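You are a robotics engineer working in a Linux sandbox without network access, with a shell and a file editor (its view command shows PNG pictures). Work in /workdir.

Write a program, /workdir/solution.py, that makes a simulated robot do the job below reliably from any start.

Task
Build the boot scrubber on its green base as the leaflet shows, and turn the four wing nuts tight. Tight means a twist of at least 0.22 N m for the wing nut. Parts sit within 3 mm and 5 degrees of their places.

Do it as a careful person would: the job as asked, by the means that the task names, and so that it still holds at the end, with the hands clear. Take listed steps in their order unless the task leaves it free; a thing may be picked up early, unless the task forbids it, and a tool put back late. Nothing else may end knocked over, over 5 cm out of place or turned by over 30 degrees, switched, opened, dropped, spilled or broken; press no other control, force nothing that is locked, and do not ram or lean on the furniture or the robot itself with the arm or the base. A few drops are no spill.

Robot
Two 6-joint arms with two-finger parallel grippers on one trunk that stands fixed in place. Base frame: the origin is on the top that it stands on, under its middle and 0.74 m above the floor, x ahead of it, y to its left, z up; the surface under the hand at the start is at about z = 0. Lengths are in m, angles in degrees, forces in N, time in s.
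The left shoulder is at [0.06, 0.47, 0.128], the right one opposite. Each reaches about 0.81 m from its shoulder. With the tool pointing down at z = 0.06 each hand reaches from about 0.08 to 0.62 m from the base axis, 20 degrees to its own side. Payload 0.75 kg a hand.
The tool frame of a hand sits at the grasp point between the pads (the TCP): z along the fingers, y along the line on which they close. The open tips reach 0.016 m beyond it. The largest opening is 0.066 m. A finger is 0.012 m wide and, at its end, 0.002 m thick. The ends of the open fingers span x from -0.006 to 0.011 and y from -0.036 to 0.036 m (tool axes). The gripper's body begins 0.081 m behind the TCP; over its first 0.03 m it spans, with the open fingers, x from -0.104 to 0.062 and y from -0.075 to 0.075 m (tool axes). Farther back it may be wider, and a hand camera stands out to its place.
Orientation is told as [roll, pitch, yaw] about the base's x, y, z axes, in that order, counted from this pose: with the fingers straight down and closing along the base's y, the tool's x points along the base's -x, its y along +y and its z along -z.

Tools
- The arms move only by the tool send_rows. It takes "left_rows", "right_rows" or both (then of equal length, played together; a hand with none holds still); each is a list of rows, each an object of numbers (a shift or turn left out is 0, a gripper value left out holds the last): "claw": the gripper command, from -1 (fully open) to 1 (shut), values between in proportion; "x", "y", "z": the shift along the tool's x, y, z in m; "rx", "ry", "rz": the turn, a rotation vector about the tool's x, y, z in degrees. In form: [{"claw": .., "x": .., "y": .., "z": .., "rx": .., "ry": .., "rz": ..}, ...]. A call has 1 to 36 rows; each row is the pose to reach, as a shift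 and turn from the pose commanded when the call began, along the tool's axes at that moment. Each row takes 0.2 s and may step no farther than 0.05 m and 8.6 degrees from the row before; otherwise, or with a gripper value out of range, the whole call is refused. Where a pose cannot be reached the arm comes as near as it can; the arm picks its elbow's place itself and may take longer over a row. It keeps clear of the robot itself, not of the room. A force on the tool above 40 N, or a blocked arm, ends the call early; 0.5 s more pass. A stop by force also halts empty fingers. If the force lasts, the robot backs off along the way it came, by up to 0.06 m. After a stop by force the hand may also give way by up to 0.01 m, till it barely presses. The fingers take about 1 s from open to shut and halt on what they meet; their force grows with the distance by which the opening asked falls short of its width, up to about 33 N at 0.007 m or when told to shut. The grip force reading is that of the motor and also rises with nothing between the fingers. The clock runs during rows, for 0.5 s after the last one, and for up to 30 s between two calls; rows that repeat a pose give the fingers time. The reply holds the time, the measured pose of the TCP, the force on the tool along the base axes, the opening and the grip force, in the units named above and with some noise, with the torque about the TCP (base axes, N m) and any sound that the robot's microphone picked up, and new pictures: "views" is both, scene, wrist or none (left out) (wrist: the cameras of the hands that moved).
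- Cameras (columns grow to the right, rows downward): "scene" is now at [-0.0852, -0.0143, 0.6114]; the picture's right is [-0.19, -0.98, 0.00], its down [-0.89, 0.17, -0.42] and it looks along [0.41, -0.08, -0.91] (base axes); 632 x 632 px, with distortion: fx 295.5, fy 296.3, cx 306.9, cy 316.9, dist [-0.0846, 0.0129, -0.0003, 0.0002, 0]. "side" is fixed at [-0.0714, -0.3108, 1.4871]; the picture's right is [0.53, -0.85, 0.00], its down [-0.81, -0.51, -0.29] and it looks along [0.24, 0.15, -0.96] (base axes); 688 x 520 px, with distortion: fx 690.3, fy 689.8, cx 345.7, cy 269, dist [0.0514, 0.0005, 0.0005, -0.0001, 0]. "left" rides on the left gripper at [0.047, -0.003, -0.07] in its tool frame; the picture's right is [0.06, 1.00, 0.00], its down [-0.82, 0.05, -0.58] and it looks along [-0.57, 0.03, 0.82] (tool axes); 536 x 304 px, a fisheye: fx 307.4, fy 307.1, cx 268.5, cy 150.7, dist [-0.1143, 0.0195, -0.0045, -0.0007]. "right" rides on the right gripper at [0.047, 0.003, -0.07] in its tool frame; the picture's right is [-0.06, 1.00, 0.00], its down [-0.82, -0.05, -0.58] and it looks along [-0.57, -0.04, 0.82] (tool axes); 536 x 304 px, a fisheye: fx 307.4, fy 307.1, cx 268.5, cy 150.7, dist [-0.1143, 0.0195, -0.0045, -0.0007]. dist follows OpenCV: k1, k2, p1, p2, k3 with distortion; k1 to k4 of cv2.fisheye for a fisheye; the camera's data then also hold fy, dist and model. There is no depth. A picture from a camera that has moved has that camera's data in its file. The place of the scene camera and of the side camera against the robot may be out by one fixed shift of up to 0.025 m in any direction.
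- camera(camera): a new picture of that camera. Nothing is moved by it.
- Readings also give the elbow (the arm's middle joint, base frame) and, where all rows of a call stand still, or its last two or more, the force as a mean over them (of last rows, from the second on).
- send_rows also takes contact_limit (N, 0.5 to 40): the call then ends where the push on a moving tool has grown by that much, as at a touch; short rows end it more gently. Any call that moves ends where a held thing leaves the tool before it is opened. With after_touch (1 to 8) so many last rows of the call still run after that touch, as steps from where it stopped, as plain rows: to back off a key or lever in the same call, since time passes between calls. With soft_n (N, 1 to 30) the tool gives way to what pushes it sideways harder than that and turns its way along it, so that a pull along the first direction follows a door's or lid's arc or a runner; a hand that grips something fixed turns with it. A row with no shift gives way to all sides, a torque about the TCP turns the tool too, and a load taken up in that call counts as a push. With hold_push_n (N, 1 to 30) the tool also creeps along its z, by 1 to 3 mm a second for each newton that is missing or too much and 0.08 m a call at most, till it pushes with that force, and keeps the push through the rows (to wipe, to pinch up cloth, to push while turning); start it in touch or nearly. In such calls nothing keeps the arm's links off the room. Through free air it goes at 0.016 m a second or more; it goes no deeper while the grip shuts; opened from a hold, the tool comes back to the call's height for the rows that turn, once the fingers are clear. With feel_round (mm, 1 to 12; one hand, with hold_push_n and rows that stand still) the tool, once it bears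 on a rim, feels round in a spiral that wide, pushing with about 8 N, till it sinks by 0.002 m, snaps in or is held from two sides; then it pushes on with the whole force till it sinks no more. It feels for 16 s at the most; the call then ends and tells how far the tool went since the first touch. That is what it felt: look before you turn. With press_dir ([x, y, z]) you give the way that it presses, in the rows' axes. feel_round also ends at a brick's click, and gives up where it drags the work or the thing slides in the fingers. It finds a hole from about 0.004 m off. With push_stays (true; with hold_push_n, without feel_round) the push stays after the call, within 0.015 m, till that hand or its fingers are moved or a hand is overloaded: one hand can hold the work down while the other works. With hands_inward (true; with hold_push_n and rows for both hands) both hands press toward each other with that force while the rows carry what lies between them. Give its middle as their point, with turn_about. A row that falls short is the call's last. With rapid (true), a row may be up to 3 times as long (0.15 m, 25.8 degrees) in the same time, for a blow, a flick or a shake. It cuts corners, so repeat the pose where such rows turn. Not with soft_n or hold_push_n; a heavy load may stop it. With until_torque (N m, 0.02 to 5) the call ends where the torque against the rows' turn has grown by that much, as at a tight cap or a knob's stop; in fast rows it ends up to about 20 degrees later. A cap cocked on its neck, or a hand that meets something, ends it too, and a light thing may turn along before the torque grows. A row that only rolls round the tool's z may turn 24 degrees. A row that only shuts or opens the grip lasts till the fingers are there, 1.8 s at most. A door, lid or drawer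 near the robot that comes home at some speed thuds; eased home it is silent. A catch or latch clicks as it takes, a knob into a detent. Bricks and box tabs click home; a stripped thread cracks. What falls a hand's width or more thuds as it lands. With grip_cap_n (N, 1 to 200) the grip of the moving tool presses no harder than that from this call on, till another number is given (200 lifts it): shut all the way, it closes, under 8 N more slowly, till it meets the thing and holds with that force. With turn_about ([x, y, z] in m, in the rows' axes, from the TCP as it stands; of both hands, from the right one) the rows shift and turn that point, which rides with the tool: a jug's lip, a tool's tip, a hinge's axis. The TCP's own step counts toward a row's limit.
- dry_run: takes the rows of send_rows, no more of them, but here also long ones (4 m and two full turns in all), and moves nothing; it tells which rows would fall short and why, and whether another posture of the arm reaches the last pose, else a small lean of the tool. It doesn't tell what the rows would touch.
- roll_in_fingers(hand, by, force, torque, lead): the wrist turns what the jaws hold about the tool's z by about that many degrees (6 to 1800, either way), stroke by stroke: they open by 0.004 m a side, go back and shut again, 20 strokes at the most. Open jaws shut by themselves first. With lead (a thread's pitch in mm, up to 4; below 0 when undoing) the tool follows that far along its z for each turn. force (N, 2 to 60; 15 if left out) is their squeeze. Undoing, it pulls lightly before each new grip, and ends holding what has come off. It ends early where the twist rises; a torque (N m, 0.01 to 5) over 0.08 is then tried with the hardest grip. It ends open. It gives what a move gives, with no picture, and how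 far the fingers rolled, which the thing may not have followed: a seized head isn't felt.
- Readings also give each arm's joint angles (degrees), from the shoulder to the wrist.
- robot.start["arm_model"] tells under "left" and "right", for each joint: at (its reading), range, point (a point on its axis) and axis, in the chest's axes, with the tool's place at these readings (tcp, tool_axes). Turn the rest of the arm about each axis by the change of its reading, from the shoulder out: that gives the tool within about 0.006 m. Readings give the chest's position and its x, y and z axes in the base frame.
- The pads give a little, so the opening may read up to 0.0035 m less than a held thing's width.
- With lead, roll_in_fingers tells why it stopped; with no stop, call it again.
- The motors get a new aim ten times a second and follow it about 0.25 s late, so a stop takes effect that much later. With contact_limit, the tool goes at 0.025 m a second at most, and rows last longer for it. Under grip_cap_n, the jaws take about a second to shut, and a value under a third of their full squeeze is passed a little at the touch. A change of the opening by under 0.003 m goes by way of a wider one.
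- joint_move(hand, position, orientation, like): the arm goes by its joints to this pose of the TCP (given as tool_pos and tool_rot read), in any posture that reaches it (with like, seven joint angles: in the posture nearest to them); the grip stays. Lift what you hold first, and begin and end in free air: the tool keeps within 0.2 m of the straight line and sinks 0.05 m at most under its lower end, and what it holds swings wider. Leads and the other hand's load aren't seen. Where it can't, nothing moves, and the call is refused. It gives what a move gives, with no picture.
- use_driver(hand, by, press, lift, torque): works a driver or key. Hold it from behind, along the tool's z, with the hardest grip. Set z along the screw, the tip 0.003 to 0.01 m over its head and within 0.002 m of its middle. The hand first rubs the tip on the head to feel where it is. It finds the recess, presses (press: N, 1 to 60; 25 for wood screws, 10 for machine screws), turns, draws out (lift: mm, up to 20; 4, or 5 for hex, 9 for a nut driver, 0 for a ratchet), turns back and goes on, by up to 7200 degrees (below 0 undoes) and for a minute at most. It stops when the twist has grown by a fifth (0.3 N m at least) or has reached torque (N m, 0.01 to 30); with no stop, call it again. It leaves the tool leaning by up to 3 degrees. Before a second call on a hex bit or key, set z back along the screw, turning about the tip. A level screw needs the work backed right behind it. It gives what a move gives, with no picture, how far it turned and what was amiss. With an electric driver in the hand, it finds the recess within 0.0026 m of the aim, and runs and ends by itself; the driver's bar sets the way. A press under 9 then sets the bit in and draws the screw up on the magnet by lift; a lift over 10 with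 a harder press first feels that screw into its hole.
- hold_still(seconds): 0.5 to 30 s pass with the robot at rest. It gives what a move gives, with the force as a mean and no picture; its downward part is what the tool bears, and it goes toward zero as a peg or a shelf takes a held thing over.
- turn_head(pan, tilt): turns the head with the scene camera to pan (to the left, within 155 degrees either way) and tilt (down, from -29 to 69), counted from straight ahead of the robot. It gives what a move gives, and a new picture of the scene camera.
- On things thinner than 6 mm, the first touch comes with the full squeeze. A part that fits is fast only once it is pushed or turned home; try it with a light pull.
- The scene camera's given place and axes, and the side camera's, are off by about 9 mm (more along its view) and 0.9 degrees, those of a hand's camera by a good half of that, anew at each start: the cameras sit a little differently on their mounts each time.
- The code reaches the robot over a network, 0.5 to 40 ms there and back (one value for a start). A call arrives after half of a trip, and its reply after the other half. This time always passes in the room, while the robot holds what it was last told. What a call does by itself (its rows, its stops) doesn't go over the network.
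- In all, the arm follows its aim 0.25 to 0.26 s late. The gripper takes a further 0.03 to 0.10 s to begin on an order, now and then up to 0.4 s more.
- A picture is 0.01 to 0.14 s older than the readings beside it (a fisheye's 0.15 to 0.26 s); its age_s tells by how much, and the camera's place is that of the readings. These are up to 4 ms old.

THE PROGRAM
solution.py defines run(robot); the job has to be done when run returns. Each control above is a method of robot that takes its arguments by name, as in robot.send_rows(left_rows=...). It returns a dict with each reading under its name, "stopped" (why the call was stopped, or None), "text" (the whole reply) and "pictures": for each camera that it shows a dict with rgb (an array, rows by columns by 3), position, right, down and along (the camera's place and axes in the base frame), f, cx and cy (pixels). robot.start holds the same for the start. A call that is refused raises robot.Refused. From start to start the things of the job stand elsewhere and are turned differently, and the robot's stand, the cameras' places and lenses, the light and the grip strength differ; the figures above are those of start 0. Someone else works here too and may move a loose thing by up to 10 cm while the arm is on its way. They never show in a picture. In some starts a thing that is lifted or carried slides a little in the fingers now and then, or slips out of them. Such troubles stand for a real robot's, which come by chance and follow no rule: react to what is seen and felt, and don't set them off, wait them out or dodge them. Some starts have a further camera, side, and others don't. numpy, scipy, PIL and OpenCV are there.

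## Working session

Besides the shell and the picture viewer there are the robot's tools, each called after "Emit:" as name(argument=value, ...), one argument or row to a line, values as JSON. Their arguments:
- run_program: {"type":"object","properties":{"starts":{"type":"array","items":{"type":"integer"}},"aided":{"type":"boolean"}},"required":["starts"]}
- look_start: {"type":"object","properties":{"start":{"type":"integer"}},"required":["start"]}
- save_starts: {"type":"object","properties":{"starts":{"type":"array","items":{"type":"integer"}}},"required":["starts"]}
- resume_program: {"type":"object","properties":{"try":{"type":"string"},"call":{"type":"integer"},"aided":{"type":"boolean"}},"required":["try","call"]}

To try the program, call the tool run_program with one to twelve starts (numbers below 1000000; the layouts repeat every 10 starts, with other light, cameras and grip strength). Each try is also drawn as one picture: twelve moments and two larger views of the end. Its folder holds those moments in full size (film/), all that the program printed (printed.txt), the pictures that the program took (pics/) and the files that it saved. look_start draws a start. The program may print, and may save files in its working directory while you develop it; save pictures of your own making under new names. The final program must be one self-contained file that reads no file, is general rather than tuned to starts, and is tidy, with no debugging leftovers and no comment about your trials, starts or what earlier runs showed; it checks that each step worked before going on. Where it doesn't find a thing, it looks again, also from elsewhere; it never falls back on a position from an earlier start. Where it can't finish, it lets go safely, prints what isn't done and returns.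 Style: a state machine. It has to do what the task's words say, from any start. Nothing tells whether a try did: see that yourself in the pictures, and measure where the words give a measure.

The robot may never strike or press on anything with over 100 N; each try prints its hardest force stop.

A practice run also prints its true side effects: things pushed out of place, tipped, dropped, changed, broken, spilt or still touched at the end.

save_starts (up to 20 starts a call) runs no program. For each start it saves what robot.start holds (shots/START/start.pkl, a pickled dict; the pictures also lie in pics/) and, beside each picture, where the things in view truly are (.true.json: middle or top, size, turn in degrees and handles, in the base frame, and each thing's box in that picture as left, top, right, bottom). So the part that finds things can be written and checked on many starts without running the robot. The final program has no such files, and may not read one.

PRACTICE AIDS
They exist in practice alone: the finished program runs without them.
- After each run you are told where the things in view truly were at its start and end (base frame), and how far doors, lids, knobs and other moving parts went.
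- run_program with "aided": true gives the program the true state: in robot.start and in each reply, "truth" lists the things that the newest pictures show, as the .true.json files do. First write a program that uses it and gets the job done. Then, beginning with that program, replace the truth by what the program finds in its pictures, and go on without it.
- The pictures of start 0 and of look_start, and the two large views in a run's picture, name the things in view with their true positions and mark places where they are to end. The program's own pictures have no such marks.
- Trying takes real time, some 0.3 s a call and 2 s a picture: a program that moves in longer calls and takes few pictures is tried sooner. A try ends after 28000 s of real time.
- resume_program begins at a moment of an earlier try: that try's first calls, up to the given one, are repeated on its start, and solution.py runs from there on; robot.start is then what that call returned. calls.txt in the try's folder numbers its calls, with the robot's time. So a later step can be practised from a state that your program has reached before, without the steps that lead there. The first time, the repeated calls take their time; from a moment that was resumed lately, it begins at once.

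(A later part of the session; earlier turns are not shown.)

```bash
cd /workdir; cat src/k_plan.py; sed -n 1,200p src/m_job.py
```

```text
# ---------------------------------------------------------------- choosing the next move

FIRST_TWIST, LAST_TWIST = -140 * DEG, 150 * DEG


class Move:
    """One arm takes a part with a grip to a target pose: a seat on the base, or a spot on the table."""

    def __init__(self, arm, part, grip, target, seat=None, clearing=None, pull=None):
        """`clearing` is a part that this one lies in the way of. With a `pull` it is only drawn that way."""
        self.arm, self.part, self.grip, self.target, self.seat = arm, part, grip, target, seat
        self.clearing, self.pull = clearing, pull


def release_opening(grip):
    return grip.width + 4 * MM


class Planner:
    def __init__(self, cell):
        self.cell, self.bench = cell, cell.bench
        self.failed_grips = []

    def hand_room(self, arm, crowd, tools, opening):
        """The least room that the hand has at the poses; below zero if one is out of reach."""
        palms = np.array([backed_off(tool, 0.1)[:3, 3] for tool in tools]) - SHOULDERS[arm.side]
        if not all(map(arm.reaches, tools)) or ((norm(palms[:, :2]) < 0.175) & (palms[:, 2] < 0.03)).any():
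            return -1.0
        return min(crowd.clearance(arm.bodies(joints_for(arm.side, tool), opening)[3:], 8 * MM) for tool in tools)

    def can_take(self, arm, crowd, frame, grip):
        tool = frame @ grip.tool
        if any(norm(gap(tool, failed) * (1, 1, 1, 0.1, 0.1, 0.1)) < 0.012 for failed in self.failed_grips):
            return False
        return self.hand_room(arm, crowd, [tool, backed_off(tool)], grip.opening) > 2.5 * MM

    def hover_height(self, kind, target):
        """How far over its seat a part is brought before it is lowered."""
        return max(kind.peg, 0.05) + 0.014 + FEET - target[2, 3]

    def seatings(self, arm, kind, grip, crowd):
        """Where the arm can set a part held with the grip: (cost, seat, target), best first."""
        found = []
        for seat, spin in itertools.product(self.bench.free_seats(kind), kind.turns):
            target = self.bench.seat_frame(kind, seat) @ spin
            tools = [raised(target @ grip.tool, height) for height in (0, self.hover_height(kind, target))]
            if kind is NUT:
                tools = [arm.leaned(tool) for tool in tools]
            if arm.reaches(tools[0]) and arm.reaches(raised(tools[1], 0.01 * (kind is not NUT))):
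                joints = joints_for(arm.side, tools[1])
                stretch = max(0, 45 * DEG - joints[2]) / (10 * DEG)
                twist = joints[5] - arm.offsets[5] - (FIRST_TWIST if kind is NUT else 0)
                found.append((stretch + abs(twist) / (90 * DEG), seat, target, tools))
        for cost, seat, target, tools in sorted(found, key=lambda entry: entry[0]):
            room = self.hand_room(arm, crowd, tools, release_opening(grip))
            if room > (3 * MM if kind is SPACER else 0):
                return cost, seat, target
        return None

    def direct_grips(self, kind):
        return [grip for grip in kind.grips if grip.tilt <= (0 if kind is NUT else 17 * DEG)]

    def direct(self, parts, arms):
        """The best move that takes one of the parts straight to a seat, or None."""
        best = (np.inf, None)
        for part, arm in itertools.product(parts, arms):
            crowd = Crowd(self.cell.obstacles(arm, part))
            for grip in self.direct_grips(part.kind) if part.upright else ():
                tool = part.frame @ grip.tool
                if grip.cost >= best[0] or not arm.reaches(tool):
                    continue
                cost = grip.cost + abs(joints_for(arm.side, tool)[5]) / (150 * DEG)
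                if cost < best[0] and self.can_take(arm, crowd, part.frame, grip):
                    seating = self.seatings(arm, part.kind, grip, crowd)
                    if seating and cost + seating[0] < best[0]:
                        best = cost + seating[0], Move(arm, part, grip, seating[2], seating[1])
        return best[1]

    def spot_for(self, arm, part, grip, onward=True, away_from=None):
        """A pose on the table where the arm can put the part, and from where it can go on to a seat."""
        crowds = {each: Crowd(self.cell.obstacles(each, part)) for each in self.cell.arms}
        things = Crowd(self.bench.bodies(part) + ROOM[1:] + [each.bodies()[0] for each in self.cell.arms])
        takers = [(each, hold) for each in self.cell.arms for hold in self.direct_grips(part.kind)[:12]
                  if onward and self.seatings(each, part.kind, hold, crowds[each])]
        spots, room = self.bench.free_spots()
        stretch = [norm(spots - SHOULDERS[each.side]) for each in {arm, *(each for each, _ in takers[:1])}]
        cost = np.maximum(np.max(stretch, 0), 0.42) + 0.2 * norm(spots - part.frame[:3, 3]) - np.minimum(room, 0.08)
        if away_from is not None:
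            cost += norm(spots - away_from.frame[:3, 3]) < 0.2
        lean, tool = grip.lean, grip.lean @ grip.tool
        for spot in spots[np.argsort(cost)[:70 if part.upright else 250]]:
            frames = [flat_pose(*spot, yaw) for yaw in np.arange(0, 360, 22.5) * DEG]
            frames = [frame for frame in frames if arm.reaches(frame @ tool, 5 * DEG)]
            for frame in sorted(frames, key=lambda frame: abs(joints_for(arm.side, frame @ tool)[3:] * (1, 0, 1)).sum()):
                if (things.clearance([Body(part.solids, frame), Body(part.solids, frame @ lean)], 0.02) >= 0.018
                        and self.can_take(arm, crowds[arm], frame @ lean, grip)
                        and (not onward or any(each.reaches(frame @ hold.tool, 9 * DEG)
                                               and self.can_take(each, crowds[each], frame, hold)
                                               for each, hold in takers))):
                    return frame @ lean
        return None

    def relay(self, parts, arms, clearing=None):
        """A move that brings one of the parts to a better place on the table, or None."""
        takes = [(grip.cost + abs(joints_for(arm.side, part.frame @ grip.tool)[5]) / (150 * DEG), arm, part, grip)
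                 for part, arm in itertools.product(parts, arms) for grip in part.grips
                 if arm.reaches(part.frame @ grip.tool)]
        crowds = {(arm, part): Crowd(self.cell.obstacles(arm, part)) for part in parts for arm in arms}
        possible = (take[1:] for take in sorted(takes, key=lambda take: take[0])
                    if self.can_take(take[1], crowds[take[1:3]], take[2].frame, take[3]))
        for arm, part, grip in itertools.islice(possible, 4):
            target = self.spot_for(arm, part, grip, clearing is None, clearing)
            if target is None and not part.upright:
                target = self.spot_for(arm, part, grip, False)
            if target is not None:
                return Move(arm, part, grip, target, clearing=clearing)
        return None

    def clear_way(self, parts, arms):
        """A move that takes away a loose part which keeps the hands from one of the parts, or None."""
        for part, other in itertools.product(parts, self.bench.parts):
            if other is not part and other.seat is None and Crowd([other]).clearance([part], 0.06) < 0.06:
                crowds = {arm: Crowd([body for body in self.cell.obstacles(arm, part) if body is not other])
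                          for arm in arms}
                if any(arm.reaches(part.frame @ grip.tool) and self.can_take(arm, crowds[arm], part.frame, grip)
                       for arm in arms for grip in part.grips):
                    move = self.relay([other], self.cell.arms, part)
                    if move:
                        return move
        return None

    def drag(self, parts, arms):
        """A move that draws one end of a part, which lies too far away to be gripped, toward a shoulder."""
        for length, part, arm in itertools.product((0.09, 0.06, 0.035), parts, arms):
            if not part.upright or norm(part.frame[:2, 3] - SHOULDERS[arm.side][:2]) < 0.55:
                continue
            crowd, things = Crowd(self.cell.obstacles(arm, part)), Crowd(self.bench.bodies(part) + ROOM[1:])
            for grip in sorted(part.kind.draws, key=lambda grip: grip.tilt):
                tool = part.frame @ grip.tool
                pull = -unit(tool[:3, 2] * (1, 1, 0)) * length
                end = np.sign(grip.tool[0, 3]) * abs(part.kind.holes).max()
                pivot = pose(carry(part.frame, -0.6 * end * X))
                swing = np.cross(part.frame[:3, 0], pull)[2] / (1.6 * end)
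                frames = [pivot @ flat_pose(0, 0, 0, swing * done) @ inverse(pivot) @ part.frame for done in (0.5, 1)]
                if (self.hand_room(arm, crowd, [raised(tool, 0.04), tool, pose(pull) @ tool], 0) > MM
                        and things.clearance([Body(part.solids, frame) for frame in frames], 0.01) > 5 * MM):
                    return Move(arm, part, grip, frames[1], pull=pull)
        return None

    def best_move(self, parts, arms, clearing=None):
        """Parts close to the base go first: what is built there would soon be in the hand's way."""
        if clearing is not None:
            return self.relay(parts, arms, clearing)
        close = [part for part in parts if Crowd([self.bench.base]).clearance([part], 0.05) < 0.05]
        ways = [(way, close) for way in (self.direct, self.relay) if len(close) < len(parts)]
        ways += [(way, parts) for way in (self.direct, self.relay, self.clear_way, self.drag)]
        return next(filter(None, (way(some, arms) for way, some in ways)), None)


# ---------------------------------------------------------------- the job, as a state machine

MOST_SETBACKS, MOST_TRIES, MOST_STROKES = 9, 6, 26
PITCH, TIGHT = 1.25 * MM, 0.38


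class Builder:
    """Each state is a method that does one step, checks it and returns the next state.

    get_ready -> choose -> inspect -> grasp -> bring -> align -> insert -> lower -> verify -> choose ...
    A wing nut goes insert -> start_nut -> run_down <-> tighten -> verify. A part that no arm can take
    straight to its seat goes grasp -> lay_down, or inspect -> draw_near. A Setback leads to recover."""

    def __init__(self, robot):
        self.cell = Cell(robot)
        self.bench, self.arms, self.planner = self.cell.bench, self.cell.arms, Planner(self.cell)
        self.ready, self.move, self.surveyed_for = False, None, None
        self.watching = False
        self.setbacks = self.searches = self.detours = self.tries = 0
        self.nut_grip, self.running_torques = None, []

    def run(self):
        state = self.get_ready
        while state:
            state = self.advance(state)

    def advance(self, state):
        try:
            return state()
        except (Setback, self.cell.robot.Refused, ValueError) as setback:
            print("setback in %s: %s" % (state.__name__, setback))
            self.setbacks += 1
            if state == self.finish:
                return self.report
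            return self.recover if self.setbacks < MOST_SETBACKS else self.give_up

    # -- getting ready and choosing

    def get_ready(self):
        cell, bench = self.cell, self.bench
        for arm in self.arms:
            cell.park(arm, self.setbacks % 2)
            if arm.finger_sighting is None and not cell.sight_fingers(arm):
                raise Setback("the fingers were not seen")
        views = [cell.head_view(pan + 7 * self.setbacks * (-1) ** self.setbacks) for pan in (0, -38, 38)]
        if not bench.find_base(views[0]):
            raise Setback("the base was not found")
        seen = inverse(bench.base.frame) @ views[0].frame
        bench.learn_head(views[0])
        for view in views[1:]:
            bench.place_head(view)
        bench.find_leaflet(views)
        for arm in self.arms:
            if not cell.calibrate(arm):
                raise Setback("the %s arm could not be calibrated" % arm.side)
        cell.adjust()
        views[0].frame, bench.leaflet = bench.base.frame @ seen, []
        bench.learn_head(views[0])
        self.ready, self.setbacks = True, 0
        return self.choose

    def wanted_kinds(self):
        """The kinds of part that the leaflet's present step still needs."""
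        wanted = ([kind for kind in step if self.bench.free_seats(kind)] for step in STEPS)
        return next(filter(None, wanted), [])

    def choose(self):
        kinds = self.wanted_kinds()
        for arm in self.arms:
            arm.correct()
        if not kinds:
            return self.finish
        if kinds[0] not in (self.surveyed_for or ()):
            self.cell.survey()
            self.surveyed_for = kinds
        self.detours += 1
        if self.detours > 12:
            self.detours = 0
            raise Setback("no part gets to its seat")
        self.move = self.planner.best_move([part for kind in kinds for part in self.bench.loose(kind)], self.arms)
        return self.inspect if self.move else self.search

    def search(self):
        """Looks for parts from other places: with the arms parked elsewhere, then with the hands' cameras."""
        kinds = self.wanted_kinds()
        self.searches += 1
        if self.searches % 3 == 1:
            self.cell.survey(1)
        elif self.searches % 3 == 2:
            for part in [part for kind in kinds for part in self.bench.loose(kind)]:
                self.bench.rule_out(part)
            self.bench.upset.update(kinds)
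            self.cell.comb_table(kinds)
        else:
            self.bench.ruled_out.clear()
            self.planner.failed_grips.clear()
            raise Setback("no %s is found that can be taken" % kinds[0].name)
        return self.choose

    # -- taking a part

    def inspect(self):
        """Measures the chosen part with the hand that is to take it."""
        arm, part, other = self.move.arm, self.move.part, self.cell.other(self.move.arm)
        distances = (0.16, 0.2, 0.25, 0.32) if len(part.kind.holes) == 1 else (0.2, 0.25, 0.3, 0.35, 0.42)
        if Crowd(other.bodies()).clearance([part], 0.25) < 0.25:
            self.cell.park(other)
        tried, views = [], []
        while len(tried) < 2:
            if self.cell.go_and_see(arm, part, self.bench.bodies(), distances, (48, 62, 76), other.bodies(),
                                    part.frame @ self.move.grip.tool, tried=tried):
                views.append(arm.look())
                if self.bench.pinpoint(views[-1], part):
                    self.move = self.planner.best_move([part], [arm], self.move.clearing)
                    if self.move is None or self.move.part is not part:
                        return self.choose
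                    return self.grasp if self.move.pull is None else self.draw_near
                tried.append(arm.tool)
            elif self.cell.is_parked(other):
                break
            else:
                self.cell.park(other)
        self.bench.rule_out(part)
        if part.kind is NUT and views:
            self.bench.take_stock(views[:1], whole_table=False)
        else:
            self.surveyed_for = None
        return self.choose

    def grasp(self):
        arm, part, grip = self.move.arm, self.move.part, self.move.grip
        self.cell.travel(arm, backed_off(part.frame @ grip.tool), grip.opening)
        if not self.bench.still_there(arm.look(), part):
            raise Setback("the %s has been moved" % part.kind.name)
        tool = part.frame @ grip.tool
        self.planner.failed_grips.append(tool)
        arm.glide(backed_off(tool, 0.04), 0.05)
        arm.settle(backed_off(tool, 0.04), PAD[None], 1.5 * MM)
        if arm.glide(backed_off(tool, 0.005), 0.03, contact_limit=20):
            raise Setback("the fingers met something")
        arm.glide(tool, 0.015)
        if arm.miss(tool, PAD[None]) > 5 * MM or arm.settle(tool, PAD[None], 0.9 * MM, 3) > 2.6 * MM:
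            raise Setback("the fingers did not get down")
        if not -min(4.5 * MM, 0.6 * grip.width) < arm.set_opening(0) - grip.width < 2.5 * MM:
            raise Setback("the fingers did not close on the " + part.kind.name)
        self.planner.failed_grips.pop()
        self.cell.held[arm] = part, self.pinched(inverse(arm.tool) @ part.frame)
        arm.load, self.tries, self.watching = part.kind.mass, 0, False
        if self.move.seat is not None and self.threaded():
            return self.lower
        self.cell.lift_off(arm)
        self.check_hold()
        return self.lay_down if self.move.seat is None else self.bring

    def pinched(self, in_hand):
        """The nearest pose that flat fingers allow the held part: it can only slide and rock between them."""
        slip = gap(pose(-PAD) @ in_hand @ self.move.grip.tool @ pose(PAD), pose())
        slip *= (1, 0, 1, 0, 1, self.move.part.kind is NUT)
        return pose(PAD) @ nudged(pose(), slip) @ pose(-PAD) @ inverse(self.move.grip.tool)

    def check_hold(self):
        if self.move.arm.opening < EMPTY or not self.move.arm.shut:
            raise Setback("the %s has slipped out" % self.move.part.kind.name)

    def tool_for(self, height):
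        """The tool's pose that has the held part at the given height over its target."""
        arm = self.move.arm
        tool = raised(self.move.target, height) @ inverse(self.cell.held[arm][1])
        return arm.leaned(tool) if self.move.part.kind is NUT else tool

    def follow_hand(self):
        """Notes where the held part is now; returns its step from the target."""
        part, in_hand = self.cell.held[self.move.arm]
        part.frame = self.move.arm.tool @ in_hand
        return gap(part.frame, self.move.target)

    def let_go(self, opening):
        arm = self.move.arm
        del self.cell.held[arm]
        self.move.part.frame = self.move.target
        arm.set_opening(opening)
        arm.load = 0.0

    def lay_down(self):
        arm, part, grip = self.move.arm, self.move.part, self.move.grip
        self.cell.travel(arm, self.tool_for(0.06))
        self.check_hold()
        if not arm.glide(self.tool_for(0.005), 0.03, free=False, contact_limit=20):
            arm.glide(self.tool_for(-0.001 * part.upright), 0.015, free=False)
        self.let_go(grip.opening if part.upright else grip.width + 7 * MM)
        if not part.upright:
            sideways = pose(-0.025 * unit(arm.tool[:3, 2] * (1, 1, 0.2))) @ arm.tool
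            if arm.reaches(sideways, 0):
                arm.glide(sideways, 0.02, free=False)
        part.frame = flattened(part.frame)
        arm.glide(backed_off(arm.tool, 0.055), 0.06)
        return self.choose

    def draw_near(self):
        """Reaches over the part with shut fingers and draws it across the table."""
```

```bash
cd /workdir; sed -n 200,530p src/m_job.py
```

```text
        """Reaches over the part with shut fingers and draws it across the table."""
        arm, part = self.move.arm, self.move.part
        tool = part.frame @ self.move.grip.tool
        self.cell.travel(arm, raised(tool, 0.04), 0.0)
        arm.glide(raised(tool, 0.015), 0.03)
        arm.settle(raised(tool, 0.015), PAD[None], 2 * MM)
        arm.glide(tool, 0.015, free=False, contact_limit=15)
        arm.glide(pose(self.move.pull) @ tool, 0.025, free=False, contact_limit=20)
        arm.glide(raised(arm.tool, 0.05), 0.05)
        part.frame, self.surveyed_for = self.move.target, None
        return self.choose

    # -- setting a part on its pegs

    def peg_top(self):
        """The height over its seat at which the held part meets the pegs."""
        return self.move.part.kind.peg + self.bench.base.frame[2, 3] - self.move.target[2, 3]

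    def bring(self):
        """Carries the part to well above its seat, and has the other hand's camera watch the place."""
        arm, part, target = self.move.arm, self.move.part, self.move.target
        lever = norm(carry(self.cell.held[arm][1], Body(part.solids, pose()).corners()) - PAD).max()
        high = self.tool_for(self.planner.hover_height(part.kind, target) + 1.3 * lever * SLIP)
        inward = unit((SHOULDERS[arm.side] - high[:3, 3]) * (1, 1, 0))
        stages = [pose(inward * distance) @ high for distance in np.arange(0, 0.1, 0.01)]
        self.cell.travel(arm, next((stage for margin in (5, 2, 0) for stage in stages
                                    if arm.reaches(stage, margin * DEG)), high))
        self.check_hold()
        self.follow_hand()
        twists = np.arange(0, 360, 45) * DEG if part.kind is NUT else [0]
        way = [body for tool in (self.tool_for(0), self.tool_for(self.peg_top()), arm.tool) if arm.reaches(tool, 0)
               for twist in twists
               for body in arm.bodies(joints_for(arm.side, tool) + np.eye(6)[5] * twist, WIDE_OPEN)[2:]]
        other = self.cell.other(arm)
        self.watching = self.cell.go_and_see(other, part, self.bench.bodies() + arm.bodies(),
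                                             (0.2, 0.25, 0.3, 0.36, 0.44), (22, 33, 44), way + [part],
                                             also=Body(part.solids, target).corners())
        if not self.watching:
            self.cell.park(other)
        return self.align

    def look_at_work(self):
        """Pictures of the work from both hands, each with the things that it may show."""
        arm = self.move.arm
        views = [arm.look()] + ([self.cell.other(arm).look()] if self.watching else [])
        return list(zip(views, [self.bench.bodies(), self.bench.bodies() + arm.bodies()]))

    def landmarks(self):
        """The base and the parts that the present one is to rest on."""
        level = self.move.target[2, 3]
        return [self.bench.base] + [part for part in self.bench.seated()
                                    if abs(part.corners()[:, 2].max() - level) < 2 * MM
                                    and norm(part.frame[:3, 3] - self.move.target[:3, 3]) < 0.1]

    def measure_held(self, search=False):
        """Measures the held part against the base with both hands' cameras; returns how well it fits."""
        self.check_hold()
        arm, part, landmarks = self.move.arm, self.move.part, self.landmarks()
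        arm.correct()
        self.cell.held[arm] = part, self.pinched(self.cell.held[arm][1])
        (own, _), *others = sights = self.look_at_work()
        self.follow_hand()
        for view, scene in others:
            fit([(view, body, scene) for body in landmarks], [Belief([view], 1 * MM, 0.2 * DEG)], (4, 3, 2))
        pad, sightings = arm.tool @ pose(PAD - Z * 4 * MM), [(view, part, scene) for view, scene in sights]
        long = len(part.kind.holes) > 1
        if search and part.kind is NUT:
            search_pose(sightings, pad, (0.005, 0, 0.004, 0, 12 * DEG, 40 * DEG), (MM, 1, MM, 1, 4 * DEG, 4 * DEG))
        elif search and not long:
            search_pose(sightings, pad, (0.008, 0, 0.008, 0, 18 * DEG, 0), (1.2 * MM, 1, 1.2 * MM, 1, 3 * DEG, 1))
        elif search:
            search_pose(sightings, pose(pad[:3, 3], part.frame[:3, :3]), (0, 0, 0.01, 0, 22 * DEG, 0),
                        (1, 1, 0.7 * MM, 1, 0.5 * DEG, 1))
        if long:
            search_pose(sightings, part.frame, (0.02, 0, 0, 0, 0, 0), (0.7 * MM,) * 6, part.frame[:3, 0])
        spin = 6 if part.kind is NUT else 0.3
        beliefs = [Belief([own, part, *own.screens], 0.8 * MM, 0.2 * DEG, pad),
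                   Belief([part], np.array([1.2, 0.3, 1.5]) * MM, np.array([0.5, 3, spin]) * DEG, pad),
                   *(Belief([view], 0.5 * MM, 0.1 * DEG) for view, _ in others)]
        sightings += [(view, body, scene) for view, scene in sights for body in landmarks]
        support = fit(sightings, beliefs, (6, 4, 3, 2))
        if support[len(sights):, 1].sum() > 40 and share(support[len(sights):]) < 0.3:
            raise Setback("the base is not where it was")
        arm.correct(own.frame @ inverse(arm.mount))
        self.cell.held[arm] = part, inverse(arm.tool) @ part.frame
        if part.kind is NUT:
            self.move.target = self.move.target @ flat_pose(0, 0, 0, gap(part.frame, self.move.target)[5])
        return share(support[:len(sights)])

    def align(self):
        arm, part = self.move.arm, self.move.part
        self.tries += 1
        if self.tries > MOST_TRIES:
            raise Setback("the %s does not go on" % part.kind.name)
        if self.measure_held(search=True) < 0.33:
            raise Setback("the %s is not seen in the fingers" % part.kind.name)
        way = [self.tool_for(height) for height in (0, self.peg_top() + 0.01)]
        if self.planner.hand_room(arm, Crowd(self.cell.obstacles(arm)), way, arm.opening) < -2.5 * MM:
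            raise Setback("the %s has slid too far in the fingers" % part.kind.name)
        level = self.tool_for(self.follow_hand()[2])
        if arm.reaches(level):
            arm.glide(level, 0.04)
        arm.glide(way[1], 0.04)
        self.measure_held(search=True)
        return self.insert

    def threaded(self):
        """Whether all the part's holes are believed to be on their pegs, below the tops."""
        part = self.move.part
        miss = carry(part.frame, part.kind.holes) - carry(raised(self.move.target, self.peg_top()), part.kind.holes)
        return miss[:, 2].max() < -2.5 * MM and norm(miss[:, :2]).max() < 3.5 * MM

    def on_pegs(self):
        if self.measure_held() < 0.5:
            self.measure_held(search=True)
        return self.threaded()

    def feel_around(self, height, radius):
        """Rubs the part over the pegs in a spiral, so that the soft arm drops it in where it fits."""
        arm, tool, centre = self.move.arm, self.tool_for(height), raised(self.move.target, height)
        lever = abs(self.move.part.kind.holes).max() or np.inf
        steps = [radius * np.sin(angle / 8) ** 0.7
                 * np.array([np.cos(angle), np.sin(angle), 0, 0, 0, 0.7 * np.sin(0.6 * angle) / lever])
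                 for angle in np.linspace(0, 8 * np.pi, 34, endpoint=False)] + [np.zeros(6)] * 2
        arm.play([joints_for(arm.side, nudged(centre, step) @ inverse(centre) @ tool) for step in steps], free=False)

    def insert(self):
        arm, part, top = self.move.arm, self.move.part, self.peg_top()
        onward = self.start_nut if part.kind is NUT else self.lower
        arm.glide(self.tool_for(top + 0.005), 0.015)
        arm.glide(self.tool_for(top + 0.002), 0.01)
        arm.settle(self.tool_for(top + 0.002), carry(self.cell.held[arm][1], part.kind.holes), 0.8 * MM, 3)
        arm.glide(self.tool_for(top - 0.0055), 0.008, free=False)
        if self.on_pegs():
            return onward
        self.feel_around(top - 0.005, 3 * MM)
        arm.glide(self.tool_for(top - 0.006), 0.008, free=False)
        if self.on_pegs() or part.kind is NUT:
            return onward
        arm.glide(self.tool_for(top + 0.012), 0.02, free=False)
        return self.align

    def lower(self):
        arm, part = self.move.arm, self.move.part
        for _ in range(4):
            if not arm.glide(self.tool_for(0.003), 0.03, free=False, contact_limit=20):
                arm.glide(self.tool_for(-0.0015), 0.01, free=False)
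            if self.measure_held() < 0.5:
                self.measure_held(search=True)
            height = (carry(part.frame, part.kind.holes) - self.move.target[:3, 3])[:, 2]
            if height.max() < 4 * MM:
                self.let_go(release_opening(self.move.grip))
                return self.verify
            self.feel_around(max(height.mean() - 0.004, -0.001), 1.5 * MM)
        raise Setback("the %s stuck on its way down" % part.kind.name)

    # -- screwing a wing nut on

    def sweep(self, angle, drop, step, **options):
        """Turns the hand clockwise about the stud, from the pose `nut_grip` on, while it sinks by `drop`."""
        arm, axis = self.move.arm, pose(self.move.target[:3, 3])
        tools = [axis @ flat_pose(0, 0, -drop * part, -angle * part) @ inverse(axis) @ self.nut_grip
                 for part in np.linspace(0, 1, int(abs(angle) / step) + 2)[1:]]
        self.nut_grip = tools[-1]
        return arm.play([joints_for(arm.side, arm.leaned(tool)) for tool in tools], free=False, **options)

    def grip_on_stud(self, height):
        """The pose that holds the nut as it is turned now, with its foot at the given height over the strip."""
        nut = self.move.arm.tool @ self.cell.held[self.move.arm][1]
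        spot = self.move.target[:3, 3] + Z * (height + 1 * MM)
        return flat_pose(*spot, yaw_of(nut)) @ self.move.grip.tool

    def start_nut(self):
        """Gives the nut its first turn under a light push, and tries it with a light pull."""
        arm, top = self.move.arm, self.peg_top()
        self.nut_grip = raised(self.move.target, top - 0.0055) @ inverse(self.cell.held[arm][1])
        jammed = self.sweep(LAST_TWIST - arm.reading[5], PITCH, 7.5 * DEG, until_torque=0.25)
        before = arm.tool
        arm.glide(raised(before, 0.006), 0.01, free=False)
        if arm.tool[2, 3] - before[2, 3] < 2.8 * MM and not jammed:
            arm.glide(before, 0.01, free=False)
            self.nut_grip, self.running_torques = self.grip_on_stud(top - 0.005), []
            self.cell.held[arm] = self.move.part, inverse(self.move.grip.tool)
            return self.run_down
        if arm.glide(raised(before, 0.02), 0.02, free=False, contact_limit=20):
            raise Setback("the wing nut has jammed")
        arm.swing([joints_for(arm.side, self.tool_for(top + 0.014))])
        return self.align

    def return_to_nut(self):
        """Brings the open fingers back around a nut that sits on its stud."""
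        arm, nut, grip = self.move.arm, self.move.part, self.move.grip
        height = max(nut.frame[2, 3] - self.move.target[2, 3], 0) + 1 * MM
        tools = [flat_pose(*self.move.target[:3, 3] + Z * height, yaw_of(nut.frame) + half) @ grip.tool for half in (0, np.pi)]
        self.nut_grip = min(tools, key=lambda tool: abs(joints_for(arm.side, arm.leaned(tool))[5] - 70 * DEG))
        self.cell.travel(arm, arm.leaned(raised(self.nut_grip, 0.035)), 0.054)
        if arm.glide(arm.leaned(self.nut_grip), 0.02, contact_limit=20):
            raise Setback("the fingers met something")
        self.cell.held[arm], self.running_torques, self.watching = (nut, inverse(grip.tool)), [], False
        return self.run_down

    def twist_torque(self):
        return self.move.arm.reply[self.move.arm.side + "_wrist_torque"][2]

    def run_down(self):
        """Takes a new grip half a turn back and turns on, till the nut resists."""
        arm, grip = self.move.arm, self.move.grip
        while len(self.running_torques) < MOST_STROKES:
            arm.set_opening(0.054)
            self.sweep(-np.pi, 0, 20 * DEG, rapid=True)
            arm.settle(arm.leaned(self.nut_grip), PAD[None], 1.2 * MM, 2)
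            if not -4.5 * MM < arm.set_opening(0) - grip.width < 4 * MM:
                raise Setback("the fingers did not close on the wing nut")
            height = (self.nut_grip @ inverse(grip.tool) - self.move.target)[2, 3] - 1 * MM
            angle = 90 * DEG - arm.reading[5]
            drop = np.clip(PITCH * angle / (2 * np.pi), 0, max(height, 0))
            stopped = self.sweep(angle, drop, 7 * DEG, until_torque=0.2)
            self.running_torques.append(self.twist_torque())
            if stopped:
                self.nut_grip = self.grip_on_stud(max(height - drop, 0))
                return self.tighten
        raise Setback("the wing nut turns without getting tight")

    def tighten(self):
        """Turns on in small steps till the torque stands well above what the wrist's friction shows."""
        arm, start = self.move.arm, self.move.arm.reading[5]
        friction = np.clip(np.median(self.running_torques), 0.08, 0.2)
        while arm.reading[5] < min(start + 70 * DEG, LAST_TWIST):
            self.sweep(3.5 * DEG, 0, 1.3 * DEG)
            if self.twist_torque() > friction + TIGHT:
                arm.send([arm.aim] * 3)
                if self.twist_torque() > friction + TIGHT - 0.05:
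                    self.let_go(0.05)
                    return self.verify
            if arm.reading[5] < joints_for(arm.side, arm.leaned(self.nut_grip))[5] - arm.offsets[5] - 15 * DEG:
                raise Setback("the wrist does not follow")
        return self.run_down

    # -- checking, recovering and ending

    def verify(self):
        """Draws the hand back and sees that the part lies in its seat."""
        arm, part, target = self.move.arm, self.move.part, self.move.target
        clear = raised(arm.tool, self.planner.hover_height(part.kind, target) + 0.01)
        arm.glide(clear if arm.reaches(clear) else arm.leaned(clear), 0.05)
        sights = self.look_at_work()
        sightings = [(view, part, scene) for view, scene in sights]
        if part.kind is NUT:
            search_pose(sightings, target, (MM, MM, 0.004, 0, 0, 90 * DEG), (MM, MM, MM, 1, 1, 4 * DEG))
        beliefs = [Belief([part], 2 * MM, 1.5 * DEG), *(Belief([view], 0.8 * MM, 0.2 * DEG) for view, _ in sights)]
        sightings += [(view, body, scene) for view, scene in sights for body in self.landmarks()]
        support = fit(sightings, beliefs, (5, 3, 2))
        miss = norm(carry(part.frame, part.kind.holes) - carry(target, part.kind.holes)).max()
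        if share(support[:len(sights)]) < 0.25 or miss > 4.5 * MM:
            raise Setback("the %s is not seen in its seat" % part.kind.name)
        return self.count_in

    def count_in(self):
        self.move.part.seat, self.move.part.frame = self.move.seat, self.move.target
        self.setbacks = self.searches = self.detours = 0
        return self.choose

    def recover(self):
        """Frees the hands, puts down what one of them holds, and has the bench looked at anew."""
        self.surveyed_for = None
        for arm in self.arms:
            self.cell.withdraw(arm)
        if not self.ready:
            return self.get_ready
        if self.setbacks > 1:
            self.bench.upset.update(self.wanted_kinds())
        for arm, (part, _) in self.cell.held.items():
            spot = self.planner.spot_for(arm, part, self.move.grip, onward=False)
            if spot is None:
                raise Setback("there is no place for the " + part.kind.name)
            self.move = Move(arm, part, self.move.grip, spot)
            self.cell.held[arm] = part, inverse(self.move.grip.tool)
            return self.lay_down
        move = self.move
        if move and move.seat is not None and move.part.seat is None and move.part in self.bench.parts:
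            if norm(move.part.frame[:2, 3] - move.target[:2, 3]) < 0.02:
                return self.look_at_seat
        return self.choose

    def look_at_seat(self):
        """Sees whether a part that has left the fingers over its seat is on its pegs, and goes on from there."""
        arm, part, target = self.move.arm, self.move.part, self.move.target
        arm.correct()
        self.cell.park(self.cell.other(arm))
        ghost = Body(part.solids, raised(target, self.peg_top()))
        if not (self.cell.go_and_see(arm, Body(part.solids, target), self.bench.bodies(part), (0.16, 0.2, 0.25, 0.32),
                                     (35, 48, 62), [ghost], also=ghost.corners())
                and self.bench.find_on_pegs(arm.look(), part, target)):
            part.frame, self.move = flattened(part.frame), None
            return self.choose
        if part.kind is NUT:
            return self.return_to_nut
        if (carry(part.frame, part.kind.holes) - target[:3, 3])[:, 2].max() > 3 * MM:
            return self.grasp
        return self.count_in

    def give_up(self):
        """Lets go of a part that could not be put down in a free place, as low as it can be brought."""
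        for arm in list(self.cell.held):
            del self.cell.held[arm]
            low = raised(arm.tool, PAD[2] - arm.tool[2, 3])
            if arm.reaches(low):
                arm.glide(low, 0.03, free=False, contact_limit=15)
            arm.set_opening(arm.opening + 0.012)
        return self.finish

    def finish(self):
        for arm in self.arms:
            self.cell.withdraw(arm)
        for arm in self.arms:
            self.cell.park(arm)
        return self.report

    def report(self):
        left = ["%d x %s" % (len(self.bench.free_seats(kind)), kind.name)
                for step in STEPS for kind in step if self.bench.free_seats(kind)]
        print("not done: " + ", ".join(left) if left else "the boot scrubber is built and its wing nuts are tight")


def run(robot):
    Builder(robot).run()
```

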